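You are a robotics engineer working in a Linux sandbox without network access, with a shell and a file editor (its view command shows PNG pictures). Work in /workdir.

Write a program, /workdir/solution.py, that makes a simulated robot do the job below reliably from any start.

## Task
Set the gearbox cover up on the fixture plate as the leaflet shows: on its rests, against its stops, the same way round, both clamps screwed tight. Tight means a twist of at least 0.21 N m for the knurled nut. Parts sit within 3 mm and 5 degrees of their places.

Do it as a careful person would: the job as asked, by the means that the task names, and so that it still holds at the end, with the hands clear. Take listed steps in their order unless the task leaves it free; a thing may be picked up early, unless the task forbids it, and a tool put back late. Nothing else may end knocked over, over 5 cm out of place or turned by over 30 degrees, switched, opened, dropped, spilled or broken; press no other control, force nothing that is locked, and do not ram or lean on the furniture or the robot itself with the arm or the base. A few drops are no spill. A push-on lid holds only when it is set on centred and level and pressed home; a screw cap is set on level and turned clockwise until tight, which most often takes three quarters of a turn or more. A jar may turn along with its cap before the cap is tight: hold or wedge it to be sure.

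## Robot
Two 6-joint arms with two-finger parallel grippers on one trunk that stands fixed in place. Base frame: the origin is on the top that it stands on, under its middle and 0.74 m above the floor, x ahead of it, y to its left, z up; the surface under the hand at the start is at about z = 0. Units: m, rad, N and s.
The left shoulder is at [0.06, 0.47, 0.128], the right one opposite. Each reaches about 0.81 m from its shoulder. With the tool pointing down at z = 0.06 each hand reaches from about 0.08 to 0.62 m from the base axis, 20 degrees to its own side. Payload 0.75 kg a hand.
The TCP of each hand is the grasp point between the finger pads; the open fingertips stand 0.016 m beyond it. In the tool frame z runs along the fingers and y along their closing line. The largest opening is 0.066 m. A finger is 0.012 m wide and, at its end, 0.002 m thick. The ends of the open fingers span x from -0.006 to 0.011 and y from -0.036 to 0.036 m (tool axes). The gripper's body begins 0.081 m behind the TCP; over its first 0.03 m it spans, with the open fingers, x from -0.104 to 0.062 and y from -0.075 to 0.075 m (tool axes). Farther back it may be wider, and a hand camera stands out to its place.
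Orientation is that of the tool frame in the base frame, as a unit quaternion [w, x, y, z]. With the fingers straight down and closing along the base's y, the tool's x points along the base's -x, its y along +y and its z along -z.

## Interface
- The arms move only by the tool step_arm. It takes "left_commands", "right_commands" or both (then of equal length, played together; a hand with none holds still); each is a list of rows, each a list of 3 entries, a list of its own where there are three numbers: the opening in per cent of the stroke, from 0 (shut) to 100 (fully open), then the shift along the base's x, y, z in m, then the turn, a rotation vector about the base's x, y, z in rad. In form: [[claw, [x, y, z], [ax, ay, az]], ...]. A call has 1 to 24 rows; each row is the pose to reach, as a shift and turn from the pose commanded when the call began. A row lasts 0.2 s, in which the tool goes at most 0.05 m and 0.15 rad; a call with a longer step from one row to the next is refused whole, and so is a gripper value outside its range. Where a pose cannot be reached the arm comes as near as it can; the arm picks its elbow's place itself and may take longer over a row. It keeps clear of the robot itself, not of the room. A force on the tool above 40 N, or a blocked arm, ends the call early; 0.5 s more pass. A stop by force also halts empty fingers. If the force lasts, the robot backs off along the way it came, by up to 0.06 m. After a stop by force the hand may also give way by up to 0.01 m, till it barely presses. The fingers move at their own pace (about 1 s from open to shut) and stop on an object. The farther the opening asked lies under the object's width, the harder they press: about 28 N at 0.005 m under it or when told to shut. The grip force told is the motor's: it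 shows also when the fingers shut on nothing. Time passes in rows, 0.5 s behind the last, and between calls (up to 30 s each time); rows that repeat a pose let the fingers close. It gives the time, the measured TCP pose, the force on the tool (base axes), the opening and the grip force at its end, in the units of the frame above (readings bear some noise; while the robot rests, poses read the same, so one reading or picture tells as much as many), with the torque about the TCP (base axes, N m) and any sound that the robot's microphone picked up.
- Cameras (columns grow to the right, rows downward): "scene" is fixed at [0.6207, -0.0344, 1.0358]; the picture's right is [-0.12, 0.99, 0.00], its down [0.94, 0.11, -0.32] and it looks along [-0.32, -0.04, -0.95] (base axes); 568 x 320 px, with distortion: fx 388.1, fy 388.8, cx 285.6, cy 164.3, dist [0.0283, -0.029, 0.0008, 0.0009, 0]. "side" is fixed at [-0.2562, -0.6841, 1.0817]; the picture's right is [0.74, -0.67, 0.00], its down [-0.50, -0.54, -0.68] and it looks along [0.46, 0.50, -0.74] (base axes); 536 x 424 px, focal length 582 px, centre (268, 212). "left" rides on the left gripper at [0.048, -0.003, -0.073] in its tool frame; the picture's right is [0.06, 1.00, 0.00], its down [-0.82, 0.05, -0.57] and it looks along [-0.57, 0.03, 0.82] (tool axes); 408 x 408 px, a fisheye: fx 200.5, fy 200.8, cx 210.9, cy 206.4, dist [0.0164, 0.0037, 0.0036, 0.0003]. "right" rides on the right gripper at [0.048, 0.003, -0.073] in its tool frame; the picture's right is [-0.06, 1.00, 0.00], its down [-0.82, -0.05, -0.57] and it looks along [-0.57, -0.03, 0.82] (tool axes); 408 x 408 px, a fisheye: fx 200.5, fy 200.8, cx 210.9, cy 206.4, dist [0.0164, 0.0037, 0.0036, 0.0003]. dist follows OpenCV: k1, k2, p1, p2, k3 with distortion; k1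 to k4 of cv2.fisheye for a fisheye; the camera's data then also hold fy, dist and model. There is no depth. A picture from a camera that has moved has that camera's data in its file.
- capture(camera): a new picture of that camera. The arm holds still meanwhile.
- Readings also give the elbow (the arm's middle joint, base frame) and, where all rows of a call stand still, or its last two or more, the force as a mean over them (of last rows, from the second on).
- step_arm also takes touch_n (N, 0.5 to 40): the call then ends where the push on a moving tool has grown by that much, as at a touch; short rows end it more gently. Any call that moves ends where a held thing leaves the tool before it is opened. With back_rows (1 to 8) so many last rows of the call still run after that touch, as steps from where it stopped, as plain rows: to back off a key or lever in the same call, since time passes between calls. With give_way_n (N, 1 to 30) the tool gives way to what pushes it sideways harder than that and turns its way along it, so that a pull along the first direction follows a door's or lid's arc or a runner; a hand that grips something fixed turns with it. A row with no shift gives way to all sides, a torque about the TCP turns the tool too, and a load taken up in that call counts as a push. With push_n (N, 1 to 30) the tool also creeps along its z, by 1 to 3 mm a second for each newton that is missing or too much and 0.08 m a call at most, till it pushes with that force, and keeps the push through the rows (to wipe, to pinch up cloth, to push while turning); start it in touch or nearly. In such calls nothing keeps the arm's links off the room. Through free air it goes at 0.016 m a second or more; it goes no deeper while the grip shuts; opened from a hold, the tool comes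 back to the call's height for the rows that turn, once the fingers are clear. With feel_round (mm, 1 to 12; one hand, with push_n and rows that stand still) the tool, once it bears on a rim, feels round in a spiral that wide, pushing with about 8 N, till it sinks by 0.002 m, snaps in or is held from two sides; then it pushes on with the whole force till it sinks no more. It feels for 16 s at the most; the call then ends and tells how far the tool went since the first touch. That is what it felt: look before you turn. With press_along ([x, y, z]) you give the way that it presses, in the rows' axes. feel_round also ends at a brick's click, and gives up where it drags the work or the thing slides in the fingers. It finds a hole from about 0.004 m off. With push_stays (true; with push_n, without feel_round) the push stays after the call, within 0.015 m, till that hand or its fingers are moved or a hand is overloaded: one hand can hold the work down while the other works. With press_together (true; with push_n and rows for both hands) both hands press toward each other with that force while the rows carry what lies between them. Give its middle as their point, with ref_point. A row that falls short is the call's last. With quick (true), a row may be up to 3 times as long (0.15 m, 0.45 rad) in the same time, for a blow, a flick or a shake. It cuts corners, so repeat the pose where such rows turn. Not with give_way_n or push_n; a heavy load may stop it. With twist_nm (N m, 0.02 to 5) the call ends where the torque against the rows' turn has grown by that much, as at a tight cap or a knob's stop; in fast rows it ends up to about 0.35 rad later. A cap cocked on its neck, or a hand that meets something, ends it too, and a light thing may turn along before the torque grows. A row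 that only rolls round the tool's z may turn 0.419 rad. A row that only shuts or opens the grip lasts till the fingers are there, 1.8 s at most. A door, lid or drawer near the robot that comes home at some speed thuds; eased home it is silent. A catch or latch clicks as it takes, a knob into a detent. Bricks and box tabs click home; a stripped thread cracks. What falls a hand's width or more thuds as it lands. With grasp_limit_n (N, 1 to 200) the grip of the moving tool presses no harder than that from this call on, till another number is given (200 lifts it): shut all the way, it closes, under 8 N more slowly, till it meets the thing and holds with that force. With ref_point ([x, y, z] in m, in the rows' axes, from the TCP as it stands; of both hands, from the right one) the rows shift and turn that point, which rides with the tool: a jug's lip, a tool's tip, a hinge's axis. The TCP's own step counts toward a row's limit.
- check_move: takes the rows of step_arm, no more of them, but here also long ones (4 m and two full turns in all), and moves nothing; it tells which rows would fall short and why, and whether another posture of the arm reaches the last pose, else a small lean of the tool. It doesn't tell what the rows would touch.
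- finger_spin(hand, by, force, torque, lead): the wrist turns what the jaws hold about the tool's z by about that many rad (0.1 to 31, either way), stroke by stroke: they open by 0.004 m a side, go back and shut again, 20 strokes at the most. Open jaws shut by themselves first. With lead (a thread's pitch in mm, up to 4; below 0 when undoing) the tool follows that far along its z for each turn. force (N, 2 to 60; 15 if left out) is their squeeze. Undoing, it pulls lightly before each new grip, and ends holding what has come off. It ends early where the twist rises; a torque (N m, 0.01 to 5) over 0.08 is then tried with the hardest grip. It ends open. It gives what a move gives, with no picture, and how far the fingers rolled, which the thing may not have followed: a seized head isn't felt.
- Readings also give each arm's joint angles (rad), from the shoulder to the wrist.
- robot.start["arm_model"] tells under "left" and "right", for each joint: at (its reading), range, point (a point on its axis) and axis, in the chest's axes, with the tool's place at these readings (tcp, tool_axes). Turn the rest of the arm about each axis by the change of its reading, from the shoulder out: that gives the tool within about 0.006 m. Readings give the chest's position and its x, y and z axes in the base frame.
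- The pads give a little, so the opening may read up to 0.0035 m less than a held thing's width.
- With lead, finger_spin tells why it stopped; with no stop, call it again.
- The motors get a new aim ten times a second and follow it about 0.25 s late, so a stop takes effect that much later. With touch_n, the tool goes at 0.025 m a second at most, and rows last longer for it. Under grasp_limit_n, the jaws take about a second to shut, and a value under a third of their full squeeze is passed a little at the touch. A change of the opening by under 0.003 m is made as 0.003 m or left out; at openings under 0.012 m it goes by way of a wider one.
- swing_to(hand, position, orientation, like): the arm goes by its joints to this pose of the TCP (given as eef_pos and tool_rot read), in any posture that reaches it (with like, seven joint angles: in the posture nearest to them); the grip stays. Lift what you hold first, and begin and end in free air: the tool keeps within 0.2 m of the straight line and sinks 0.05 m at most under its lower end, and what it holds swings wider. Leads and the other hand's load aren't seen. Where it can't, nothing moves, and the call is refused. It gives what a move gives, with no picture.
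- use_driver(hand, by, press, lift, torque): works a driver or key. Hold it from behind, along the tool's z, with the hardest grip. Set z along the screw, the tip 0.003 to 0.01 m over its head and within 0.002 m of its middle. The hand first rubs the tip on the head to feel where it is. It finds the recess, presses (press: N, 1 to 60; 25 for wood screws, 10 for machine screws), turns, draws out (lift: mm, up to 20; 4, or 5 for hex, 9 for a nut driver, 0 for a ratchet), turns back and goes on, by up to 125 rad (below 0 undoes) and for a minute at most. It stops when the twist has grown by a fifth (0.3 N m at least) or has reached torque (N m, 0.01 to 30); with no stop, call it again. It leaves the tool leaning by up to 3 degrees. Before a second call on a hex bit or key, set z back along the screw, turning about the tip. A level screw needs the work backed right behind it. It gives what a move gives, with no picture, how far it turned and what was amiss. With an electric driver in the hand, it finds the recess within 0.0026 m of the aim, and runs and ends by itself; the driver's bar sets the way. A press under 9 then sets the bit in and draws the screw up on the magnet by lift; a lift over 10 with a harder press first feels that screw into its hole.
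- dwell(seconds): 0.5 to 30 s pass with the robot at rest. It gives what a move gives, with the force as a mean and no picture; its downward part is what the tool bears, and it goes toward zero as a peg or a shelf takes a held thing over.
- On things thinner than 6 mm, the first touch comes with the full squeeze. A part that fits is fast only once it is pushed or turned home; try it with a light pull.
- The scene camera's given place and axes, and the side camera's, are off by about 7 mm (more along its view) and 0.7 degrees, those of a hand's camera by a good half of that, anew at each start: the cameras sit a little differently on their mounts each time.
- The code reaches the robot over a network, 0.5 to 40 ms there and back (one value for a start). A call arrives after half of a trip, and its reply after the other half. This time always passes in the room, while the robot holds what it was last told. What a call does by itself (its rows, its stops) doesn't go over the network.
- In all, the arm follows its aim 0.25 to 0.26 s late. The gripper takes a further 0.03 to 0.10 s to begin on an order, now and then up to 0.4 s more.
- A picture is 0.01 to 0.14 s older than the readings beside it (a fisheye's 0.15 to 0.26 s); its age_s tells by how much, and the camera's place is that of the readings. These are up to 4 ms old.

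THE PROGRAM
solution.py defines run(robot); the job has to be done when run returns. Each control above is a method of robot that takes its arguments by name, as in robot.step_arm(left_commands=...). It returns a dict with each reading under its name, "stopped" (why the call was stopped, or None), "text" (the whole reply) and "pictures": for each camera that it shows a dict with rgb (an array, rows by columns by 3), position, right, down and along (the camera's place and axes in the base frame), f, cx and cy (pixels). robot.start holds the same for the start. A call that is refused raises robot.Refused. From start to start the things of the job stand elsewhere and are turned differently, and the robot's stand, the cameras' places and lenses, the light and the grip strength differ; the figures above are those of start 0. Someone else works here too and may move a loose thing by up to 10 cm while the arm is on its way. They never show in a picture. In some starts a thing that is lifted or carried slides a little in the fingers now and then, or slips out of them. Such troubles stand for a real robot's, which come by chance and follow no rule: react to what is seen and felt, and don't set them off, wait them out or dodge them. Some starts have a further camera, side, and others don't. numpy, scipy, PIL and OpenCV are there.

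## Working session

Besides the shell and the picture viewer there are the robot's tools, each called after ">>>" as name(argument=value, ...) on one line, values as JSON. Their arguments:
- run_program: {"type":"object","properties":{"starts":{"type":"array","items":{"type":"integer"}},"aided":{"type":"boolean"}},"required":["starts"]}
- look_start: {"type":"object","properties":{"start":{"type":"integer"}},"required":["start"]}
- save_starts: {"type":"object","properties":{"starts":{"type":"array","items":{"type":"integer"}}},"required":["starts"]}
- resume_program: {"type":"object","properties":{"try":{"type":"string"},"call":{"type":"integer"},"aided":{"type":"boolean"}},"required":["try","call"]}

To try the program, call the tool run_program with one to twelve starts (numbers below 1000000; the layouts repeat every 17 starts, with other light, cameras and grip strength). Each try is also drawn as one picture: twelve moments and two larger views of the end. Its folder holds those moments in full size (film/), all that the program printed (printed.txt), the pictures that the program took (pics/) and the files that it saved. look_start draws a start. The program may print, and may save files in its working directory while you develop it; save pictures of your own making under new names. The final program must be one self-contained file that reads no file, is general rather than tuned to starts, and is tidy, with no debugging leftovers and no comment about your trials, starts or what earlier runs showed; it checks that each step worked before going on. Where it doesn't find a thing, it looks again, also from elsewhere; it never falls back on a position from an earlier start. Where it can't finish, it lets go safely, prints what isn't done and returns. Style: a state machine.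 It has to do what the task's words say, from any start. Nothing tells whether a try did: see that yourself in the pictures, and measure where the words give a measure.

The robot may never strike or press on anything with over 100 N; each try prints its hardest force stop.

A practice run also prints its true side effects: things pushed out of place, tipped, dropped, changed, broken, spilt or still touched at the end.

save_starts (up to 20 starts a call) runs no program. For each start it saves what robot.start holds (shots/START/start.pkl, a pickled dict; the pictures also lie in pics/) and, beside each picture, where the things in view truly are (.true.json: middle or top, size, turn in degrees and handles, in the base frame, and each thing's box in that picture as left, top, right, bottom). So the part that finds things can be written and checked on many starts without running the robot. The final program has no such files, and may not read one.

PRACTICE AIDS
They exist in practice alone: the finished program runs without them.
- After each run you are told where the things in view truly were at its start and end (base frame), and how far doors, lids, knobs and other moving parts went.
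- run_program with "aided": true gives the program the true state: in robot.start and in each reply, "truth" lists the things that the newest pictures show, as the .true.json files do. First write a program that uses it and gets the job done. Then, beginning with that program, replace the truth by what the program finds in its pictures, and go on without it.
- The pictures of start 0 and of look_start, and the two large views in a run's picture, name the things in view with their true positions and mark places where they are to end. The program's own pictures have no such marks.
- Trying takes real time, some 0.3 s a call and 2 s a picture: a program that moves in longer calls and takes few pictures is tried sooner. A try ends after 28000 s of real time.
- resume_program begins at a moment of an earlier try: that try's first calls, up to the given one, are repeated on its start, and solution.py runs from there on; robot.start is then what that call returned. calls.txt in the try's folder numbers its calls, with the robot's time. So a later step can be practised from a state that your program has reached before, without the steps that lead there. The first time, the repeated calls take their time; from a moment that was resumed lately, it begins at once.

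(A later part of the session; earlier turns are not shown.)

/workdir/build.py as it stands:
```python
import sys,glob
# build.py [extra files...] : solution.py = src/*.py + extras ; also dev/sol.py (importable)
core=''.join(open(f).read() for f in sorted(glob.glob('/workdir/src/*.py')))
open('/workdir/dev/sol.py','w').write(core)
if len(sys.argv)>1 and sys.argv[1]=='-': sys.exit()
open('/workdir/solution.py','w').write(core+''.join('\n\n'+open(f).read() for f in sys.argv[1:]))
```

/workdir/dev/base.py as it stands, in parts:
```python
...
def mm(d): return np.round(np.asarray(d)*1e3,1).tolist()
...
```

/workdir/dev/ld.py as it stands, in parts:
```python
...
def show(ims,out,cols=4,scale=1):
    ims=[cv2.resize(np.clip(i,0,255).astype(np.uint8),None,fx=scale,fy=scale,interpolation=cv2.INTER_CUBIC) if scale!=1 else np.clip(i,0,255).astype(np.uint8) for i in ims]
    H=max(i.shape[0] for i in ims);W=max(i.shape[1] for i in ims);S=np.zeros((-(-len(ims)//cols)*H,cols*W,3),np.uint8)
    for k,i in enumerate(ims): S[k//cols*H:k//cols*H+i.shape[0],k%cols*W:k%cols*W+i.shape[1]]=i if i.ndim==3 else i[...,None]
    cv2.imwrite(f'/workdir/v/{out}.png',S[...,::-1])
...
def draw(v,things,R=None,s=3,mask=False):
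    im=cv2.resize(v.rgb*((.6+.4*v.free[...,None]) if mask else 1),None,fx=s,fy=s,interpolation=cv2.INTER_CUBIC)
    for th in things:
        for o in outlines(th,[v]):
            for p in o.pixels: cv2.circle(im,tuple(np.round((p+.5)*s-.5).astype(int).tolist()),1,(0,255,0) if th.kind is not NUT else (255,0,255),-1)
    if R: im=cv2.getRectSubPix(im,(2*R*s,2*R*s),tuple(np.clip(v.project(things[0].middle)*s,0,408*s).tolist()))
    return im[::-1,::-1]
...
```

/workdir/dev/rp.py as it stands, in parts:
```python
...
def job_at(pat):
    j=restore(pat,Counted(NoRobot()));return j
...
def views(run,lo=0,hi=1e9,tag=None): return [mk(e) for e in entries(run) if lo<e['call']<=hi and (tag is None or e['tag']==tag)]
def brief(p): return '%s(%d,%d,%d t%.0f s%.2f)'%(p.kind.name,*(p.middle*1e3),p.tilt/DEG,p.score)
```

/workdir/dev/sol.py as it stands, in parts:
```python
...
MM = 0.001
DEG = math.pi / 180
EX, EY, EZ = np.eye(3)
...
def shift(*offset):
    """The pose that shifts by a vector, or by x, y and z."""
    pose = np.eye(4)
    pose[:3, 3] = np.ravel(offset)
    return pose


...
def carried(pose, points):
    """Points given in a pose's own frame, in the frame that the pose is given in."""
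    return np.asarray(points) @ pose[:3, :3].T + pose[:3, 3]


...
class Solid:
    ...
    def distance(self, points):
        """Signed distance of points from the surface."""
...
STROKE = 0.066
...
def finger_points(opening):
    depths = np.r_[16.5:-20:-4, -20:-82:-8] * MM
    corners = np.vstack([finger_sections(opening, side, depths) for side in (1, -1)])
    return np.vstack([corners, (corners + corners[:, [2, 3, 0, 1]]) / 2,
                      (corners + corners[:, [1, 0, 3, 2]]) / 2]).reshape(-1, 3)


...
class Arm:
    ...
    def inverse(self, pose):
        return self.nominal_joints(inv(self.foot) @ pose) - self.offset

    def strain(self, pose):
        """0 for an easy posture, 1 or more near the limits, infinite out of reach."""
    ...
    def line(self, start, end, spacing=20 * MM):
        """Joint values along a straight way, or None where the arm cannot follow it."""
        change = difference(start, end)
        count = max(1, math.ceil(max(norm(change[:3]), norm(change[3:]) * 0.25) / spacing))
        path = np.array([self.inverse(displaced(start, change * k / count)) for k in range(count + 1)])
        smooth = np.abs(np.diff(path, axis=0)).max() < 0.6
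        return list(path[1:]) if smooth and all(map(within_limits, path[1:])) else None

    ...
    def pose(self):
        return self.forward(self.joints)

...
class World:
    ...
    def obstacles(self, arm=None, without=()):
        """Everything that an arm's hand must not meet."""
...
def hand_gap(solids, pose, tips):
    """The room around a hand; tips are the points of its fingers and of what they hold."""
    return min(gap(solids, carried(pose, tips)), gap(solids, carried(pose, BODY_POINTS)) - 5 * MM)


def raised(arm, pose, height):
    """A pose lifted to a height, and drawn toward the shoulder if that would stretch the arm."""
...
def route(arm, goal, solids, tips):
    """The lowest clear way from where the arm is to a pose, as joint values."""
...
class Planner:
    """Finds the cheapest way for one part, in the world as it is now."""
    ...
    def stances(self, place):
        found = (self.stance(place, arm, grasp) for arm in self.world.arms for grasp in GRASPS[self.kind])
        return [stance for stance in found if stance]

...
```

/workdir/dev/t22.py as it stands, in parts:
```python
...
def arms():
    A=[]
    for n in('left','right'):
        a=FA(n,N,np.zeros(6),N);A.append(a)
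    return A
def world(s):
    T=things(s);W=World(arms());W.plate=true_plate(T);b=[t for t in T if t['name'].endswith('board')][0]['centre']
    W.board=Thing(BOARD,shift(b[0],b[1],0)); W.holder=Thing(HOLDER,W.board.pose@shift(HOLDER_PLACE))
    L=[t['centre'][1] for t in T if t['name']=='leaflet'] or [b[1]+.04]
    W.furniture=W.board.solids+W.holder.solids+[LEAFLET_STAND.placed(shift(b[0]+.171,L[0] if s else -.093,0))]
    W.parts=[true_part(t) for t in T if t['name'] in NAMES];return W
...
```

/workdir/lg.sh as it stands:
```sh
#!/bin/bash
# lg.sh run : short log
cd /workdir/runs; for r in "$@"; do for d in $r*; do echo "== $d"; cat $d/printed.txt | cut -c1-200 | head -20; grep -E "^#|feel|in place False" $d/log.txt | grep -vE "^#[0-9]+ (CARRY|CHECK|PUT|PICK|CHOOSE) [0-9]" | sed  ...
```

```bash
cd /workdir && sed -n 290,530p src/i_job.py; cat dev/j.py dev/base.py dev/rp.py
```

```text
    def pick(self):
        part, take = self.part, self.way.take
        arm, solids = take.arm, self.world.obstacles()
        self.take_turn(arm)
        hovers = [shift(EZ * height * MM) @ take.tool for height in (30, 40, 50, 65, 80)]
        arm.opening = STROKE
        self.travel(arm, next((pose for pose in hovers if hand_gap(solids, pose, finger_points(STROKE)) > 8 * MM),
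                              hovers[-1]))
        part.confirmed = False
        seen = refined(part, [arm.look()], NEARBY)
        if seen.score < 0.6 * SURE_SCORE or norm(seen.middle - part.middle) > 3 * MM:
            return State.INSPECT
        arm.opening = take.opening
        tool = shift(seen.middle - part.middle) @ take.tool if part.kind.round else seen.pose @ take.grasp.pose
        arm.grip(take.opening)
        arm.settle(shift(EZ * 22 * MM) @ tool, 1.2 * MM)
        self.load = self.shut_on(arm, seen, take.grasp, tool)
        self.world.loose.remove(part)
        self.measure_load(JUST_TAKEN)
        self.lift(arm, 22 * MM)
        return State.CARRY

    def carry(self):
        """With a part in the hand: plan the rest of its way."""
        load = self.load
        take = Stance(load.arm, load.grasp, load.arm.pose, 0.0, 0.0)
        self.way = Planner(self.world, load.part).plan([take], self.site, direct=load.failures < 2)
        if self.way is None:
            load.failures = MOST_FAILURES
            raise Setback(f"there is no way for the {load.kind.name} in the hand")
        return State.PUT if self.way.put.arm is load.arm else State.HAND_OVER

    def hand_over(self):
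        load, giver, taker, grasp = self.load, self.load.arm, self.way.put.arm, self.way.put.grasp
        here, there = Planner(self.world, load.part).meeting(giver, load.grasp, taker, grasp)
        taker.opening = STROKE
        self.travel(taker, there @ BACK_OFF)
        self.travel(giver, here)
        self.measure_load(CARRIED)
        relative = min((spin @ grasp.pose for spin in spins(load.kind, 1)),
                       key=lambda pose: norm(difference(load.part.pose @ pose, there)[3:]))
        taker.settle(load.part.pose @ relative @ shift(0, 0, -28 * MM), 1.2 * MM)
        seen = refined(load.part, [taker.look(), giver.look()], NEARBY)
        if not load.held:
            raise Setback(f"the {load.kind.name} is no longer in the fingers")
        taker.grip(grasp.width + 12 * MM)
        self.load = self.shut_on(taker, seen, grasp, seen.pose @ relative)
        giver.grip(load.grasp.width + 10 * MM)
        self.measure_load(JUST_TAKEN)
        giver.move(giver.pose @ BACK_OFF, 8 * MM)
        self.park(giver)
        return State.CARRY

    def put(self):
        world, load, target = self.world, self.load, self.way.target
        arm, kind, fitting = load.arm, load.kind, target is self.site
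        entry = kind.entry if world.on_plate(target) else 0.0
        place = self.way.put.tool @ inv(self.way.put.grasp.pose)
        if fitting and kind is COVER:
            place = place @ shift(*COVER_CLEARANCE, 0)
        self.take_turn(arm)
        hover = shift(EZ * (entry + 18 * MM)) @ place @ load.grasp.pose
        self.travel(arm, hover)
        arm.settle(hover, 2.5 * MM)
        view, plate = self.measure_load(CARRIED), world.plate
        if entry:
            world.track_plate(view)
            place = world.plate @ inv(plate) @ place
        seat = place @ load.grasp.pose
        load.failures += 1
        arm.settle(shift(EZ * (entry + 5 * MM)) @ seat)
        if entry:
            seat = self.thread_in(arm, seat, entry)
        height = THREAD_LENGTH if fitting and kind is NUT else 0.0
        if self.lower(arm, seat, height - 5 * MM) > height + 5 * MM:
            raise Setback(f"the {kind.name} does not go down to its seat")
        if fitting and kind is COVER:
            self.push_home(arm, target.pose @ load.grasp.pose)
        self.part = Thing(kind, shift(EZ * height) @ target.pose if fitting else place)
        world.loose.append(self.part)
        self.let_go(self.way.put.opening)
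        return State.CHECK

    def thread_in(self, arm, seat, entry):
        """Lower the load past its entry, feeling round if it bears on the rim. Returns the seat as found."""
        kind = self.load.kind
        if self.lower(arm, seat, entry - 13 * MM) > entry - 5 * MM and kind is not COVER:
            arm.feel_round()
        offset = difference(seat, arm.pose)[:3]
        if offset[2] > entry - 4 * MM:
            raise Setback(f"the {kind.name} does not find its way in")
        return shift(offset * [1, 1, 0] * (kind is not COVER)) @ seat

    def lower(self, arm, seat, height):
        """Aim at a height over a seat; returns the height that the hand gets to."""
        stopped = arm.follow(arm.line(arm.pose, shift(EZ * height) @ seat, 2 * MM) or [], learn=False)
        if stopped or not self.load.held:
            raise Setback(f"putting the {self.load.kind.name} down was cut short: {stopped or 'it slipped'}")
        return arm.pose[2, 3] - seat[2, 3]

    def push_home(self, arm, seat):
        """Slide the cover against the two long-side stops and then against the end stop."""
        beyond = -2.5 * MM * np.sign(COVER_CLEARANCE)
        for offset in ((COVER_CLEARANCE[0], beyond[1]), beyond):
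            self.lower(arm, shift(self.world.plate[:3, :2] @ offset) @ seat, -1 * MM)

    def let_go(self, opening):
        arm = self.load.arm
        arm.relax()
        arm.grip(opening)
        self.load = None
        self.lift(arm, 30 * MM)

    def check(self):
        """See whether the part stands where it was put."""
        world, arm, part = self.world, self.way.put.arm, self.part
        if hand_gap(world.obstacles(), arm.pose, finger_points(STROKE)) > 4 * MM:
            arm.grip(STROKE)
        view = arm.look()
        world.track_plate(view)
        seen = refined(part, [view], SETTLED)
        if not self.in_place(seen, part):
            seen = refined(part, self.look_round(arm, part.middle, 2), SETTLED)
            if not self.in_place(seen, part):
                raise Setback(f"the {seen.kind.name} is not where it was put")
        part.pose, part.score, part.confirmed = seen.pose, seen.score, True
        return self.accept(part) if self.way.target is self.site else State.CHOOSE

    def accept(self, part):
        self.world.loose.remove(part)
        self.site.part, self.site.done = part, part.kind is not NUT
        return State.CHOOSE

    @staticmethod
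    def in_place(seen, target):
        turned = seen.tilt if seen.kind.round else norm(difference(seen.pose, target.pose)[3:])
        return seen.score > SURE_SCORE and norm(seen.middle - target.middle) < 2.5 * MM and turned < 4 * DEG

    def tighten(self):
        """Screw a nut down stroke by stroke, till it resists the twist in two strokes running."""
        site, opening = self.site, 39 * MM

        def stroke_start(arm):
            joints = arm.inverse(shift(carried(site.pose, EZ * (FINGER[0, 0] + 7 * MM))) @ DOWN)
            return arm.forward(np.r_[joints[:5], -ROLL])

        arm = min(self.arms, key=lambda arm: norm(arm.shoulder - site.middle))
        self.take_turn(arm)
        arm.opening = opening
        self.travel(arm, shift(EZ * 24 * MM) @ stroke_start(arm))
        self.world.track_plate(arm.look())
        arm.settle(shift(EZ * 22 * MM) @ stroke_start(arm), 1.5 * MM)
        resisted = 0
        for _ in range(16):
            arm.settle(stroke_start(arm), 0.8 * MM)
            arm.grip(0.0)
            if not Load(arm, NUT, GRASPS[NUT][0]).held:
                site.part = None
                raise Setback("there is no nut on the stud")
            angle, pace = (0.4 - ROLL, 0.05) if resisted else (ROLL, 0.23)
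            resisted = resisted + 1 if "torque" in (arm.roll(angle, pace, twist_nm=NUT_TORQUE) or "") else 0
            arm.relax()
            arm.grip(opening)
            if resisted == 2:
                break
            arm.roll(-ROLL, 0.4)
        self.lift(arm, 35 * MM)
        if resisted < 2:
            raise Setback("the nut does not get tight")
        seen = refined(Thing(NUT, site.pose), self.look_round(arm, site.middle, 2), SETTLED * 3)
        if not self.in_place(seen, site):
            raise Setback("the nut has not run down onto its clamp")
        site.part, site.done = seen, True
        return State.CHOOSE

    def recover(self):
        """Get the hands clear. Go on with a part that is still held; else look at everything again."""
        for arm in self.arms:
            self.withdraw(arm)
        if self.load and self.load.failures < MOST_FAILURES:
            return State.CARRY
        self.set_down()
        if not self.world.sites:
            return State.CALIBRATE
        self.find_plate_again()
        return State.SURVEY

    def withdraw(self, arm):
        """Open a hand that has no load, and raise a hand that is near the table."""
        if self.load and not self.load.held:
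            self.load = None
        if not (self.load and self.load.arm is arm) and arm.opening == 0:
            arm.relax()
            arm.grip(min(STROKE, max(arm.width, 20 * MM) + 12 * MM))
        if hand_gap(self.world.obstacles(), arm.pose, self.tips(arm)) < 15 * MM:
            arm.relax()
            arm.go(arm.line(arm.pose, raised(arm, arm.pose, arm.pose[2, 3] + 30 * MM), 6 * MM))

    def set_down(self):
        """Lay the load, if there is one, on the nearest free spot of the board."""
        if self.load is None:
            return
        arm, solids = self.load.arm, self.world.obstacles(self.load.arm)
        tips = self.tips(arm)
        height = BOARD_TOP - (tips @ arm.pose[2, :3]).min()
        poses = [shift(*spot[:2] - arm.pose[:2, 3], height - arm.pose[2, 3]) @ arm.pose
                 for spot in self.world.board_spots()]
        for pose in sorted(poses, key=lambda pose: norm(pose[:3, 3] - arm.pose[:3, 3])):
            if arm.strain(pose) < 1.5 and hand_gap(solids, shift(EZ * 10 * MM) @ pose, tips) > 9 * MM:
                self.travel(arm, shift(EZ * 20 * MM) @ pose)
                arm.follow(arm.line(arm.pose, shift(-EZ * 3 * MM) @ pose, 3 * MM) or [], learn=False)
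                break
        self.let_go(min(STROKE, self.load.grasp.width + 12 * MM))

    def find_plate_again(self):
        arm = min(self.arms, key=lambda arm: norm(arm.shoulder - self.world.plate[:3, 3]))
        self.take_turn(arm)
        arm.opening = STROKE
        for _, pose in sorted(self.vantages(arm, self.world.plate[:3, 3], 0.22), key=lambda entry: entry[0])[:9:3]:
            self.travel(arm, pose)
            seen = find_plate(arm.look(), self.world.plate)
            if seen:
                self.world.move_plate(seen.pose)
                return

    def finish(self):
        for name in [site.name for site in self.world.sites if not site.done] if self.world.sites else ["anything"]:
            print(f"Not done: {name}")
        for arm in self.arms:
            self.withdraw(arm)
        self.set_down()
        for arm in self.arms:
            self.park(arm)
        return State.DONE


def run(robot):
    Job(robot).run()
# ---- dev runner ----
RESUME=None; UNTIL=None; VERBOSE=1
def say(*a):
    with open('log.txt','a') as f: print(*a,file=f)
def terr(job,th):
    if not TRUTH or not hasattr(job,'frame'): return ''
    T=[t for t in TRUTH if NAMES.get(t['name']) is th.kind]
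    if not T: return '?'
    c=carried(inv(job.frame),centre(th)); t=min(T,key=lambda t:norm(c-t['centre']))
    return 'err%s t%.0f/%d'%(mm(c-t['centre']),th.tilt/DEG,t['tilt'])
def brief(p): return '%s(%d,%d,%d t%.0f s%.2f)'%(p.kind.name,*(p.middle*1e3),p.tilt/DEG,p.score)
def wrap(cls,name,after):
    f=getattr(cls,name)
    def g(self,*a,**k):
        n=CALLS[0]; r=f(self,*a,**k); m=after(self,r,*a,**k)
        if m is not None: say('    #%d+%d'%(n,CALLS[0]-n),name,m)
        return r
    setattr(cls,name,g)
wrap(Arm,'settle',lambda s,r,*a,**k:mmd(r))
wrap(Arm,'grip',lambda s,r,o,**k:'%s %.0f -> %.1f %s'%(s.name,o*1e3,s.width*1e3,r or ''))
wrap(Job,'lower',lambda s,r,arm,seat,h:'aim %.0f at %s F %s'%(h*1e3,mmd(difference(seat,arm.pose)),arm.reading('contact_force')))
_ml=Job.measure_load
def _measure(s,fr):
    g=s.load.grasp.pose; v=_ml(s,fr); m=shift(s.load.kind.middle)
    say('    #%d in hand'%CALLS[0],mm((inv(s.load.grasp.pose)@m)[:3,3]),'change',mmd(difference(inv(g)@m,inv(s.load.grasp.pose)@m)),terr(s,s.load.part)); return v
Job.measure_load=_measure
_ip=Job.in_place
def _inp(seen,target):
    r=_ip(seen,target); say('    #%d in place'%CALLS[0],r,'%.2f'%seen.score,mm(seen.middle-target.middle),'tilt %.1f'%(seen.tilt/DEG),'' if seen.kind.round else 'yaw %.1f'%(difference(target.pose,seen.pose)[5]/DEG)); return r
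Job.in_place=staticmethod(_inp)
def run(robot):
    robot=Counted(robot)
    if RESUME:
        job=restore(RESUME,robot); job.state=State[job.state]
    else: job=Job(robot)
    while job.state is not State.DONE:
        state=job.state; job.state=state.name; checkpoint(job,state.name); job.state=state; TAG[0]=state.name
        if UNTIL and UNTIL(job): break
        n=CALLS[0]; t=time.process_time(); sb=job.setbacks; job.step(); m=''
        if state is State.CALIBRATE and 'truth' in robot.start and robot.start['truth']:
            job.frame=job.world.plate@inv(true_plate(true_things(robot))); m=mmd(untwist(job.frame))
        if state is State.SURVEY: m=' '.join(map(brief,job.world.loose))
        if state in(State.CHOOSE,State.INSPECT,State.CARRY) and job.site and job.part:
            w=job.way; d=lambda st:st.arm.name[0].upper()+'%.0f'%(st.grasp.slant/DEG)
            m='%s <- %s %s'%(job.site.name,brief(job.part),w and '%s>%s %s %.1f'%(d(w.take),d(w.put),'site' if w.target is job.site else 'stage%s'%mm(w.target.middle),w.cost))+(' '+terr(job,job.part) if state is State.INSPECT else '')
        say('#%d %s%s %.0fs cpu t=%.0f'%(n,state.name,' SETBACK' if job.setbacks>sb else '',time.process_time()-t,job.link.readings['clock']),m)
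wrap(Arm,'feel_round',lambda s,r:'')
wrap(Arm,'roll',lambda s,r,a,p,**k:'%.2f %s w%.1f %s'%(s.joints[5],(r or '')[:60],s.width*1e3,mm(s.pose[:3,3])) if k else None)
_mp=World.move_plate
def _move(s,pose):
    old=s.plate; _mp(s,pose); say('    #%d plate'%CALLS[0],[mmd(difference(old,s.plate))[k] for k in (0,1,5)])
World.move_plate=_move
# ---- development aids ----
import pickle, time, sys, os, glob, types
np.set_printoptions(precision=2,suppress=True,linewidth=170)
NAMES={'rest button':REST,'stop post':STOP,'cast gearbox cover':COVER,'heel clamp':CLAMP,'knurled nut':NUT}
CENTRES={REST:(0,0,3),STOP:(0,0,11),COVER:(0,0,13),CLAMP:(0,-2,21),NUT:(0,0,7.5)}
LOG=[]; TRUTH=[]; TAG=['']; CALLS=[0]
def mmd(d): return np.round(np.asarray(d)*([1e3]*3+[1/DEG]*3),1).tolist()
def mm(d): return np.round(np.asarray(d)*1e3,1).tolist()
class Counted:
    def __init__(s,robot): s._r=robot; s.start=robot.start; s.Refused=robot.Refused
    def __getattr__(s,n):
        f=getattr(s._r,n)
        def g(**k):
            CALLS[0]+=1; r=f(**k)
            with open('replies.txt','a') as o: o.write('#%d %s %s\n   %s\n'%(CALLS[0],n,{a:(b if 'commands' not in a else '%d rows claw %.0f to %s'%(len(b),b[-1][0],mmd(np.r_[b[-1][1],b[-1][2]]))) for a,b in k.items()},'' if n=='capture' else r['text'].replace('\n',' | ')))
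            return r
        return g
def _look(self):
    r=self.link.robot.capture(camera=self.name); p=r['pictures'][self.name]; v=View(p,self)
    v.truth=r.get('truth') or []; v.index=len(LOG); TRUTH[:]=v.truth
    e=dict(pic={k:x for k,x in p.items() if k!='rgb'},png=cv2.imencode('.png',p['rgb'])[1].tobytes(),arm=self.name,width=self.width,offset=self.offset.copy(),foot=self.foot.copy(),mount=self.mount.copy(),nominal=self.nominal_mount,truth=v.truth,tag=TAG[0],cast=self.cast.copy(),call=CALLS[0],joints=v.joints,opening=self.opening)
    LOG.append(CALLS[0])
    with open('views.pkl','ab') as f: pickle.dump(e,f)
    return v
Arm.look=_look
def true_part(t,frame=np.eye(4)):
    k=NAMES[t['name']]
    return Thing(k,frame@shift(t['centre'])@turn(EZ*t['yaw']*DEG)@turn(EX*t['tilt']*DEG)@shift(-np.array(CENTRES[k])*MM))
def centre(th): return carried(th.pose,np.array(CENTRES[th.kind])*MM)
def true_things(robot):
    out=[]
    for t in robot.start['truth']:
        if not any(t['name']==o['name'] and t['centre']==o['centre'] for o in out): out.append(t)
    return out
def true_plate(T):
    t=[t for t in T if t['name']=='fixture plate'][0]
    return shift(*t['centre'][:2],PLATE_TOP)@turn(EZ*t['yaw']*DEG)
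G=globals()
class _P(pickle.Pickler):
    def persistent_id(s,o):
        if isinstance(o,Counted): return ('robot',)
        if isinstance(o,Kind): return ('g',[k for k,v in G.items() if v is o][0])
        if isinstance(o,type) and G.get(o.__name__) is o and o.__module__==Arm.__module__: return ('g',o.__name__)
        if isinstance(o,types.MethodType): return ('m',o.__self__,o.__name__)
    def reducer_override(s,o):
        if isinstance(o,type): return NotImplemented
        if G.get(type(o).__name__) is type(o) and type(o).__module__==Arm.__module__ and not isinstance(o,Exception):
            d=dict(o.__dict__)
            if isinstance(o,Link): d['readings']=None
            return (object.__new__,(type(o),),d)
        return NotImplemented
def checkpoint(obj,name=''):
    with open('cp_%04d_%s.pkl'%(CALLS[0],name),'wb') as f: _P(f).dump((CALLS[0],obj))
def restore(path,robot):
    class U(pickle.Unpickler):
        def persistent_load(s,p): return robot if p[0]=='robot' else G[p[1]] if p[0]=='g' else getattr(p[1],p[2])
    CALLS[0],obj=U(open(glob.glob('/workdir/runs/'+path)[0],'rb')).load()
    obj.link.readings=robot.start
    return obj
# offline replay helpers for Job runs
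import sol,glob,pickle,os,time
exec(open('/workdir/dev/base.py').read(),sol.__dict__)
from sol import *
from ld import FA,entries,show,draw
class NoRobot:
    start=None;Refused=Exception
def last(s): return os.path.basename(sorted(glob.glob(f'/workdir/runs/*_start{s}'))[-1])
def job_at(pat):
    j=restore(pat,Counted(NoRobot()));return j
def mk(e):
    a=FA(e['arm'],e['nominal'],e['offset'],e['mount'],e['width'],e['foot']);a.cast=e['cast']
    a.joints=e['joints'] if 'joints' in e else a.nominal_joints(picture_pose(e['pic'])@inv(e['nominal'])); a.opening=e.get('opening',a.opening)
    v=View(dict(e['pic'],rgb=cv2.imdecode(np.frombuffer(e['png'],np.uint8),1)),a);v.truth=e['truth'];v.tag=e['tag'];v.call=e['call'];v.arm=a
    return v
def views(run,lo=0,hi=1e9,tag=None): return [mk(e) for e in entries(run) if lo<e['call']<=hi and (tag is None or e['tag']==tag)]
def brief(p): return '%s(%d,%d,%d t%.0f s%.2f)'%(p.kind.name,*(p.middle*1e3),p.tilt/DEG,p.score)
```

```bash
cd /workdir && W=170 ./lg.sh 020_start1 | head -70; cat dev/ld.py; cat dev/t27.py
```

```text
== 020_start1
HAND_OVER: the left arm was stopped: stopped in row 6 (left hand): the held thing left the tool; the commanded pose is now the measured one
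INSPECT: no hand can take the rest as it lies
INSPECT: no hand can take the rest as it lies
INSPECT: no hand can take the rest as it lies
#0 CALIBRATE t=110 [1.8, 1.6, 0.0, 0.0, 0.0, 0.3]
#51 SURVEY t=168 cover(473,195,20 t0 s0.64) clamp(432,-225,58 t0 s0.75) clamp(433,-305,58 t0 s0.71) stop(342,236,37 t0 s0.81) stop(404,311,38 t0 s0.61) rest(327,194,30 t0
    #83 in place False 0.78 [-3.2, 179.9, -11.4] tilt 0.0 
#75 INSPECT t=218 rest at C3 <- rest(328,193,30 t0 s0.78) L0>L0 site 0.1 err[0.4, -0.1, -0.4] t0/0
    #109 in place False 0.42 [-0.3, -0.2, 0.0] tilt 0.1 
#113 INSPECT t=296 rest at C7 <- rest(328,163,30 t0 s0.82) L0>L0 stage[281.7, -11.6, 42.0] 2.1 err[-45.7, 39.0, 5.2] t0/90
#119 INSPECT t=350 rest at C7 <- rest(334,30,51 t0 s0.62) R8>R8 site 3.0 err[3.5, 17.3, 10.0] t0/0
    #138 in place False 0.56 [44.7, 298.7, -22.2] tilt 89.1 
#129 INSPECT t=404 rest at C7 <- rest(376,212,19 t89 s0.56) L105>R0 site 2.8 err[-0.1, 0.3, -0.3] t89/90
#151 HAND_OVER t=504 
    #181+2 feel_round 
    #197 in place False 0.52 [22.1, 162.2, -22.3] tilt 86.6 
#189 INSPECT t=566 rest at D5 <- rest(378,126,19 t87 s0.52) L105>R0 site 3.1 err[-0.1, -0.2, -0.5] t87/90
#214 HAND_OVER SETBACK t=631 
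#216 RECOVER t=644 
#222 SURVEY t=727 cover(473,194,21 t0 s0.75) clamp(433,-225,58 t0 s0.78) clamp(433,-305,58 t0 s0.64) stop(404,311,38 t0 s0.81) stop(342,237,38 t0 s0.80) stop(459,-28,37 t
    #261 in place False 0.53 [-2.0, 165.8, -22.0] tilt 92.0 
#255 INSPECT SETBACK t=769 rest at D5 <- rest(354,129,20 t92 s0.53) None err[-0.1, 0.3, 0.2] t92/90
#261 RECOVER t=786 
#265 SURVEY t=846 cover(473,194,21 t0 s0.65) clamp(434,-224,58 t0 s0.63) clamp(435,-305,58 t0 s0.43) stop(343,235,37 t0 s0.90) stop(404,311,38 t0 s0.88) stop(458,-29,38 t
    #300 in place False 0.65 [-1.2, 165.9, -21.5] tilt 86.2 
#293 INSPECT SETBACK t=890 rest at D5 <- rest(355,129,20 t86 s0.65) None err[0.2, 0.4, 0.2] t86/90
#300 RECOVER t=909 
#303 SURVEY t=970 cover(473,194,20 t0 s0.70) clamp(435,-305,57 t0 s0.71) clamp(434,-224,58 t0 s0.63) stop(459,-28,38 t0 s0.81) stop(403,310,38 t0 s0.78) stop(342,237,38 t
    #339 in place False 0.54 [-2.0, 166.1, -21.6] tilt 93.0 
#332 INSPECT SETBACK t=1014 rest at D5 <- rest(354,129,20 t93 s0.54) None err[-0.2, 0.1, 0.7] t93/90
== 020_start15
PICK: the right arm cannot follow a planned way
PICK: the fingers missed the rest
PICK: the fingers missed the rest
PICK: the fingers missed the rest
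#0 CALIBRATE t=98 [1.2, 0.7, 0.0, 0.0, 0.0, 0.4]
#48 SURVEY t=156 cover(470,143,21 t0 s0.57) clamp(432,-276,58 t0 s0.70) clamp(433,-356,58 t0 s0.58) stop(379,247,38 t0 s0.81) stop(456,-53,37 t0 s0.62) stop(418,260,38 t0
#74 INSPECT t=207 rest at C3 <- rest(409,163,29 t0 s0.68) L16>L16 site 2.0 err[61.1, -36.0, 5.0] t0/90
    #89 in place False 0.75 [-4.0, 252.2, -12.1] tilt 0.0 
#82 INSPECT t=229 rest at C3 <- rest(326,215,29 t0 s0.75) L16>L16 site 2.0 err[-0.9, -0.8, -0.1] t0/0
    #121 in place False 0.79 [164.7, 379.3, -12.5] tilt 0.0 
#115 INSPECT t=286 rest at C7 <- rest(495,241,29 t0 s0.79) L0>L0 stage[280.2, 12.2, 42.0] 2.1 err[-0.9, -0.2, -0.5] t0/0
#142 PICK SETBACK t=336 
#144 RECOVER t=341 
#146 SURVEY t=422 cover(471,142,20 t0 s0.65) clamp(433,-275,58 t0 s0.68) clamp(434,-356,58 t0 s0.66) stop(455,-53,38 t0 s0.75) stop(380,246,38 t0 s0.73) stop(418,259,38 t
    #185 in place False 0.53 [-51.2, 149.0, -0.0] tilt 180.0 
#178 INSPECT t=468 rest at C7 <- rest(280,11,41 t180 s0.53) L180>R0 site 2.6 err[-0.5, -0.6, 10.0] t180/0
#185 PICK SETBACK t=497 
#195 RECOVER t=510 
#201 SURVEY t=572 cover(471,143,21 t0 s0.66) clamp(433,-356,58 t0 s0.49) clamp(365,288,37 t0 s0.48) stop(379,246,38 t0 s0.88) stop(418,260,38 t0 s0.88) stop(455,-52,38 t0
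    #236 in place False 0.55 [-51.2, 148.2, 0.1] tilt 180.0 
#229 INSPECT t=615 rest at C7 <- rest(280,11,42 t180 s0.55) L180>R0 site 2.6 err[-0.4, -1.3, 10.1] t180/0
#236 PICK SETBACK t=654 
#248 RECOVER t=668 
#254 SURVEY t=730 cover(471,143,21 t0 s0.68) clamp(433,-356,58 t0 s0.76) clamp(432,-276,58 t0 s0.69) stop(418,259,38 t0 s0.85) stop(456,-53,38 t0 s0.84) stop(379,246,38 t
    #290 in place False 0.53 [-51.4, 148.2, -0.0] tilt 180.0 
#283 INSPECT t=776 rest at C7 <- rest(280,11,41 t180 s0.53) L180>R0 site 2.6 err[-0.8, -1.3, 10.0] t180/0
#290 PICK SETBACK t=810 
from sol import *
import pickle,glob,time,os
np.set_printoptions(precision=2,suppress=True,linewidth=170)
NAMES={'rest button':REST,'stop post':STOP,'cast gearbox cover':COVER,'heel clamp':CLAMP,'knurled nut':NUT}
def mmd(d): return np.round(np.asarray(d)*([1e3]*3+[1/DEG]*3),1).tolist()
def mm(d): return np.round(np.asarray(d)*1e3,1).tolist()
class FA(Arm):
    width=0
    joints=None
    opening=STROKE
    def __init__(s,name,nominal,offset,mount,width=STROKE,foot=np.eye(4)):
        s.foot=foot;s.cast=np.zeros(2,np.float32)
        s.name=name;s.side=1 if name=='left' else -1;s.shoulder=SHOULDER*[1,s.side,1];s.nominal_mount=nominal;s.offset=offset;s.mount=mount;s.width=width;s.opening=0 if width<.06 else STROKE
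def entries(run):
    out=[]
    with open(f'/workdir/runs/{run}/views.pkl','rb') as f:
        while True:
            try: out.append(pickle.load(f))
            except EOFError: break
    return out
def mkview(e,cal=None):
    o,m,ft=(e["offset"],e["mount"],e.get("foot",np.eye(4))) if cal is None else (tuple(cal[e["arm"]])+(np.eye(4),))[:3]
    a=FA(e['arm'],e['nominal'],o,m,e["width"],ft)
    a.joints=e['joints'] if 'joints' in e else a.nominal_joints(picture_pose(e['pic'])@inv(e['nominal']))
    v=View(dict(e['pic'],rgb=cv2.imdecode(np.frombuffer(e['png'],np.uint8),1)),a);v.truth=e['truth'];v.tag=e['tag'];v.arm=a
    return v
def cal(run): return pickle.load(open(f'/workdir/runs/{run}/cal.pkl','rb'))
def true_plate(T):
    t=[t for t in T if t['name']=='fixture plate'][0]
    return shift(*t['centre'][:2],PLATE_TOP)@turn(EZ*t['yaw']*DEG)
def runs(*pats): return [os.path.basename(r) for p in pats for r in sorted(glob.glob(f'/workdir/runs/{p}_start*'),key=lambda r:int(r.split('start')[1]))]
def show(ims,out,cols=4,scale=1):
    ims=[cv2.resize(np.clip(i,0,255).astype(np.uint8),None,fx=scale,fy=scale,interpolation=cv2.INTER_CUBIC) if scale!=1 else np.clip(i,0,255).astype(np.uint8) for i in ims]
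    H=max(i.shape[0] for i in ims);W=max(i.shape[1] for i in ims);S=np.zeros((-(-len(ims)//cols)*H,cols*W,3),np.uint8)
    for k,i in enumerate(ims): S[k//cols*H:k//cols*H+i.shape[0],k%cols*W:k%cols*W+i.shape[1]]=i if i.ndim==3 else i[...,None]
    cv2.imwrite(f'/workdir/v/{out}.png',S[...,::-1])
def true_part(t):
    k=NAMES[t['name']]; c={REST:(0,0,3),STOP:(0,0,11),COVER:(0,0,13),CLAMP:(0,-2,21),NUT:(0,0,7.5)}[k]
    return Thing(k,shift(t['centre'])@turn(EZ*t['yaw']*DEG)@turn(EX*t['tilt']*DEG)@shift(-np.array(c)*MM))
def centre(th): return carried(th.pose,np.array({REST:(0,0,3),STOP:(0,0,11),COVER:(0,0,13),CLAMP:(0,-2,21),NUT:(0,0,7.5)}[th.kind])*MM)
def draw(v,things,R=None,s=3,mask=False):
    im=cv2.resize(v.rgb*((.6+.4*v.free[...,None]) if mask else 1),None,fx=s,fy=s,interpolation=cv2.INTER_CUBIC)
    for th in things:
        for o in outlines(th,[v]):
            for p in o.pixels: cv2.circle(im,tuple(np.round((p+.5)*s-.5).astype(int).tolist()),1,(0,255,0) if th.kind is not NUT else (255,0,255),-1)
    if R: im=cv2.getRectSubPix(im,(2*R*s,2*R*s),tuple(np.clip(v.project(things[0].middle)*s,0,408*s).tolist()))
    return im[::-1,::-1]
def views_of(r,CAL=None):
    V=[];E=entries(r);W=true_plate(cal(r)['truth']);cast={}
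    for e in E:
        v=mkview(e,CAL and CAL[r])
        if e['arm'] not in cast and v.shows(W[:3,3]).all() and e['tag']=='cal' and find_plate(v):
            p=carried(find_plate(v).pose,HOLES+[.009,0,0]);cast[e['arm']]=np.median(sample(v.tint,v.project(p))[v.shows(p)],0)
        V.append(v)
    for v in V: v.tint-=cast[v.arm.name]-v.arm.cast
    return V
from rp import *
import sys
run=sys.argv[1]; ims=[]
cps=sorted(glob.glob(f'/workdir/runs/{run}/cp_*'))
for call in map(int,sys.argv[2:]):
    v=views(run,call-1,call)[0]
    cp=[c for c in cps if int(os.path.basename(c)[3:7])>=call][0]
    j=job_at(run+'/'+os.path.basename(cp))
    g=j.load.grasp if j.load else None
    if g is None:
        j=job_at(run+'/'+os.path.basename([c for c in cps if int(os.path.basename(c)[3:7])<call][-1]))
        j.load.arm.look=lambda:v; j.load.arm.link.readings={j.load.arm.name+'_width':j.load.grasp.width-.0015}
        Arm.pose=property(lambda s:v.tool)
        j.measure_load(CARRIED); g=j.load.grasp
    th=Thing(j.load.kind,v.tool@inv(g.pose)); print(call,mm(carried(inv(v.tool),th.middle)),mm(carried(inv(v.pose),th.middle)))
    v.rgb=np.minimum(v.rgb*1.3,255); ims.append(draw(v,[th],40,5,True))
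show(ims,'a',4)
```

```bash
cd /workdir && ls runs/020_start1 | head -80; ls runs/020_start1/*.png runs/020_start1/film
```

```text
calls.txt
cp_0000_CALIBRATE.pkl
cp_0051_SURVEY.pkl
cp_0075_CHOOSE.pkl
cp_0075_INSPECT.pkl
cp_0083_PICK.pkl
cp_0094_CARRY.pkl
cp_0094_PUT.pkl
cp_0107_CHECK.pkl
cp_0113_CHOOSE.pkl
cp_0113_INSPECT.pkl
cp_0119_CHOOSE.pkl
cp_0119_INSPECT.pkl
cp_0129_CHOOSE.pkl
cp_0129_INSPECT.pkl
cp_0138_PICK.pkl
cp_0151_CARRY.pkl
cp_0151_HAND_OVER.pkl
cp_0172_CARRY.pkl
cp_0172_PUT.pkl
cp_0187_CHECK.pkl
cp_0189_CHOOSE.pkl
cp_0189_INSPECT.pkl
cp_0197_PICK.pkl
cp_0214_CARRY.pkl
cp_0214_HAND_OVER.pkl
cp_0216_RECOVER.pkl
cp_0222_SURVEY.pkl
cp_0255_CHOOSE.pkl
cp_0255_INSPECT.pkl
cp_0261_RECOVER.pkl
cp_0265_SURVEY.pkl
cp_0293_CHOOSE.pkl
cp_0293_INSPECT.pkl
cp_0300_RECOVER.pkl
cp_0303_SURVEY.pkl
cp_0332_CHOOSE.pkl
cp_0332_INSPECT.pkl
cp_0339_RECOVER.pkl
film
film.png
log.txt
pics
printed.txt
replies.txt
solution.py
views.pkl
runs/020_start1/film.png

runs/020_start1/film:
00_0s.png
01_26s.png
02_55s.png
03_88s.png
04_118s.png
05_154s.png
06_247s.png
07_349s.png
08_491s.png
09_628s.png
10_844s.png
11_1014s.png
```

```bash
cd /workdir && python build.py - >/dev/null; cd dev && cat > t30.py <<'E'
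from rp import *
import sys
run=sys.argv[1]; lo,hi=int(sys.argv[2]),int(sys.argv[3]); kind=sys.argv[4]
V=views(run,lo,hi)
for v in V:
    print(v.call,v.tag,v.arm.name,mm(v.tool[:3,3]),[(mm(t['centre']),t['tilt']) for t in v.truth if kind in t['name']])
show([v.rgb[::-1,::-1] for v in V[-8:]],'a',4)
E
python t30.py 020_start15 66 82 rest; python t30.py 020_start1 100 119 rest;  grep -A1 -E "^#(7[3-9]|8[0-2]) " ../runs/020_start15/replies.txt | grep -v "^--" | cut -c1-260 | head -40
```

```text
68 SURVEY right [412.1, -417.5, 166.0] [([328.0, 213.0, 25.0], 0), ([410.0, 160.0, 25.0], 0), ([497.0, 238.0, 25.0], 0)]
70 SURVEY right [377.4, -250.7, 144.3] [([328.0, 213.0, 25.0], 0), ([410.0, 160.0, 25.0], 0), ([497.0, 238.0, 25.0], 0)]
72 SURVEY right [342.2, -44.8, 141.6] [([328.0, 213.0, 25.0], 0), ([410.0, 160.0, 25.0], 0), ([497.0, 238.0, 25.0], 0)]
74 SURVEY right [285.6, -186.7, 161.9] [([328.0, 213.0, 25.0], 0), ([410.0, 160.0, 25.0], 0), ([497.0, 238.0, 25.0], 0)]
77 INSPECT left [402.3, 160.8, 74.2] [([328.0, 213.0, 25.0], 0), ([348.0, 196.0, 20.0], 90), ([497.0, 238.0, 25.0], 0)]
79 INSPECT left [408.6, 171.5, 74.5] [([328.0, 213.0, 25.0], 0), ([348.0, 196.0, 20.0], 90), ([497.0, 238.0, 25.0], 0)]
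82 INSPECT left [411.9, 156.2, 75.7] [([328.0, 213.0, 25.0], 0), ([348.0, 196.0, 20.0], 90), ([497.0, 238.0, 25.0], 0)]
109 CHECK left [333.0, 13.9, 80.9] [([378.0, 213.0, 20.0], 90), ([329.0, 10.0, 37.0], 0), ([373.0, 121.0, 20.0], 90)]
111 CHECK left [320.8, 11.2, 98.7] [([378.0, 213.0, 20.0], 90), ([329.0, 10.0, 37.0], 0), ([373.0, 121.0, 20.0], 90)]
113 CHECK left [335.5, 24.6, 97.9] [([378.0, 213.0, 20.0], 90), ([329.0, 10.0, 37.0], 0), ([373.0, 121.0, 20.0], 90)]
115 INSPECT left [333.0, 173.3, 92.7] [([378.0, 213.0, 20.0], 90), ([329.0, 10.0, 37.0], 0), ([373.0, 121.0, 20.0], 90)]
117 INSPECT left [318.4, 164.6, 89.0] [([378.0, 213.0, 20.0], 90), ([329.0, 10.0, 37.0], 0), ([373.0, 121.0, 20.0], 90)]
119 INSPECT left [327.6, 153.8, 87.9] [([378.0, 213.0, 20.0], 90), ([329.0, 10.0, 37.0], 0), ([373.0, 121.0, 20.0], 90)]
#73 step_arm {'right_commands': '20 rows claw 100 to [-60.1, -147.4, 23.7, -15.0, 14.8, 99.1]'}
   clock: 156.1 | left_eef_pos: [0.2386, 0.3581, 0.2015] | left_tool_rot: [0.023, 0.254, 0.967, 0.001] | left_contact_force: [3.6, -1.3, 0.6] | left_mean force: [3.07, -1.65, 0.22] | left_moment: [-0.01, 0.05, -0.03] | left_width: 0.066 | left_gripper_force: 0
#74 capture {'camera': 'right'}
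   
#75 step_arm {'right_commands': '14 rows claw 100 to [-49.8, -173.0, 31.3, 0.9, -2.3, -71.8]'}
   clock: 189.5 | left_eef_pos: [0.2382, 0.3584, 0.2028] | left_tool_rot: [0.026, 0.253, 0.967, 0.001] | left_contact_force: [1.3, -0.7, 0.2] | left_mean force: [1.43, -0.91, 0.08] | left_moment: [-0.03, -0.04, -0.02] | left_width: 0.066 | left_gripper_force: 
#76 step_arm {'left_commands': '22 rows claw 100 to [162.5, -206.0, -130.5, -0.2, 1.6, 8.4]'}
   clock: 194.7 | left_eef_pos: [0.4016, 0.1539, 0.075] | left_tool_rot: [0.018, 0.18, 0.984, -0.003] | left_contact_force: [2.8, -1.3, 4.5] | left_moment: [0.13, 0.24, -0.01] | left_width: 0.066 | left_gripper_force: 0.0 | left_joint angles: [0.752, 0.421, 0.
#77 capture {'camera': 'left'}
   
#78 step_arm {'left_commands': '18 rows claw 100 to [8.0, 11.4, 0.3, 3.4, -1.5, -100.2]'}
   clock: 198.8 | left_eef_pos: [0.4082, 0.1647, 0.0753] | left_tool_rot: [0.011, 0.87, 0.492, 0.008] | left_contact_force: [1.7, -2.7, 4.0] | left_moment: [0.2, 0.19, -0.01] | left_width: 0.066 | left_gripper_force: 0.0 | left_joint angles: [0.724, 0.417, 0.0
#79 capture {'camera': 'left'}
   
#80 step_arm {'left_commands': '22 rows claw 100 to [3.7, -12.7, 11.7, -5.0, 2.1, 140.0]'}
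   clock: 203.9 | left_eef_pos: [0.41, 0.1537, 0.0828] | left_tool_rot: [0.011, -0.165, 0.986, -0.004] | left_contact_force: [-6.5, 6.9, -0.3] | left_moment: [0.06, 0.15, -0.02] | left_width: 0.066 | left_gripper_force: 0.1 | left_joint angles: [0.74, 0.44, 0.
#81 step_arm {'left_commands': '11 rows claw 100 to [-0.7, -3.0, -11.6, -1.9, 1.1, 59.9]'}
   clock: 206.6 | left_eef_pos: [0.4112, 0.1492, 0.0765] | left_tool_rot: [0.009, -0.633, 0.774, -0.013] | left_contact_force: [1.9, -1.5, 4.7] | left_moment: [0.23, 0.12, -0.03] | left_width: 0.066 | left_gripper_force: 0.1 | left_joint angles: [0.745, 0.454,
#82 capture {'camera': 'left'}
   
```

```bash
cd /workdir/dev && cat > t31.py <<'E'
from rp import *
j=job_at('020_start15/cp_0142_PICK.pkl')
import re
def setpose(j,run,call):
    txt=open(f'/workdir/runs/{run}/replies.txt').read().split('\n')
    best=None
    for a,b in zip(txt[::2],txt[1::2]):
        if int(a[1:].split()[0])<=call and b.strip(): best=b
    R={}
    for f in best.split(' | '):
        if ':' in f:
            k,v=f.strip().split(':',1)
            try: R[k]=eval(v)
            except Exception: pass
    j.link.readings=R
setpose(j,'020_start15',143)
print(open('/workdir/runs/020_start15/replies.txt').read().split('#143')[1][:200])
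arm=j.way.take.arm; print(arm.name,mm(arm.pose[:3,3]),mm(j.arms[0].pose[:3,3]),mm(j.way.take.tool[:3,3]),j.way.take.cost,arm.inverse(j.way.take.tool))
for h in (30,40,50,65,80):
    p=shift(EZ*h*MM)@j.way.take.tool
    print(h,arm.strain(p),arm.inverse(p),hand_gap(j.world.obstacles(),p,finger_points(STROKE)),route(arm,p,j.world.obstacles(arm),finger_points(STROKE)) is not None)
    for H in (0,.03,.06):
        r=raised(arm,p,p[2,3]+H); print('   ',mm(r[:3,3]),arm.inverse(r),arm.line(r,p) is not None)
print(arm.joints)
E
python t31.py; cat > t32.py <<'E'
from rp import *
j=job_at('020_start1/cp_0261_RECOVER.pkl'); W=j.world
p=j.part; print(brief(p),p.pose[:3,2]); print([brief(q) for q in W.loose])
pl=Planner(W,p)
for s in pl.solids:
    d=s.distance(carried(p.pose,p.kind.skin)).min()
    if d<.04: print(mm(s.pose[:3,3]),mm(s.half),mm(d))
print([(s.arm.name,s.grasp.slant/DEG,s.cost) for s in pl.stances(p)])
V=views('020_start1',255,261); show([draw(v,[p],80,2) for v in V],'a',3)
E
python t32.py
```

```text
 step_arm {'left_commands': '24 rows claw 100 to [-40.7, 358.9, 94.1, 1.5, 0.5, 31.6]'}
   clock: 334.8 | left_eef_pos: [0.2386, 0.3552, 0.2047] | left_tool_rot: [0.027, 0.258, 0.966, -0.002] | left_c
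right [238.3, -361.7, 202.8] [237.3, 359.8, 203.9] [281.4, 13.2, 54.5] 0.0809614745796918 [ 1.14  0.71  1.08 -0.04  1.39  0.1 ]
30 0.08233973961309006 [ 1.14  0.68  1.02 -0.04  1.47  0.1 ] 0.013836451052899448 False
    [281.4, 13.2, 84.5] [ 1.14  0.68  1.02 -0.04  1.47  0.1 ] True
    [277.4, 4.3, 114.5] [ 1.14  0.63  1.02 -0.04  1.53  0.1 ] True
    [272.5, -6.3, 144.5] [ 1.14  0.57  1.02 -0.04  1.59  0.1 ] True
40 0.11622199022855335 [ 1.14  0.68  1.   -0.04  1.5   0.1 ] 0.016970808394499177 True
    [281.4, 13.2, 94.5] [ 1.14  0.68  1.   -0.04  1.5   0.1 ] True
    [277.1, 3.8, 124.5] [ 1.14  0.62  1.   -0.04  1.56  0.1 ] True
    [272.0, -7.4, 154.5] [ 1.14  0.56  1.   -0.04  1.62  0.1 ] True
50 0.15972498753430922 [ 1.14  0.67  0.97 -0.04  1.53  0.1 ] 0.020151146147990424 True
    [281.4, 13.2, 104.5] [ 1.14  0.67  0.97 -0.04  1.53  0.1 ] True
    [276.9, 3.3, 134.5] [ 1.14  0.62  0.97 -0.04  1.59  0.1 ] True
    [271.5, -8.4, 164.5] [ 1.14  0.56  0.97 -0.04  1.65  0.1 ] True
65 0.24772636506895618 [ 1.14  0.67  0.93 -0.04  1.58  0.1 ] 0.0249028577673325 True
    [281.4, 13.2, 119.5] [ 1.14  0.67  0.93 -0.04  1.58  0.1 ] True
    [276.5, 2.5, 149.5] [ 1.14  0.61  0.93 -0.04  1.64  0.1 ] True
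    [270.8, -10.0, 179.5] [ 1.14  0.56  0.93 -0.04  1.7   0.1 ] True
80 0.3715894132905474 [ 1.14  0.67  0.88 -0.04  1.63  0.1 ] 0.032954762686168954 True
    [281.4, 13.2, 134.5] [ 1.14  0.67  0.88 -0.04  1.63  0.1 ] True
    [276.2, 1.7, 164.5] [ 1.14  0.61  0.88 -0.04  1.69  0.1 ] True
    [270.1, -11.7, 194.5] [ 1.14  0.56  0.88 -0.04  1.75  0.1 ] True
[ 0.55 -0.5   2.13 -0.03  1.54  0.05]
rest(354,129,20 t92 s0.53) [ 1.   -0.05 -0.03]
['cover(472,194,21 t0 s0.59)', 'clamp(433,-225,58 t0 s0.78)', 'clamp(433,-305,58 t0 s0.64)', 'stop(342,236,38 t0 s0.82)', 'stop(404,311,38 t0 s0.81)', 'stop(459,-28,37 t0 s0.77)', 'rest(354,129,20 t92 s0.53)', 'nut(396,-374,22 t0 s0.72)', 'nut(325,-316,22 t0 s0.68)']
[500.0, 0.0, -50.0] [1500.0, 2000.0, 50.0] 12.0
[374.4, -35.4, 6.0] [160.0, 350.0, 6.0] 0.0
[328.4, 139.4, 17.5] [9.0, 9.0, 5.5] 1.5
[393.4, 139.8, 17.5] [9.0, 9.0, 5.5] 21.2
[344.5, -36.2, 23.0] [122.0, 84.0, 11.0] 35.7
[]
```

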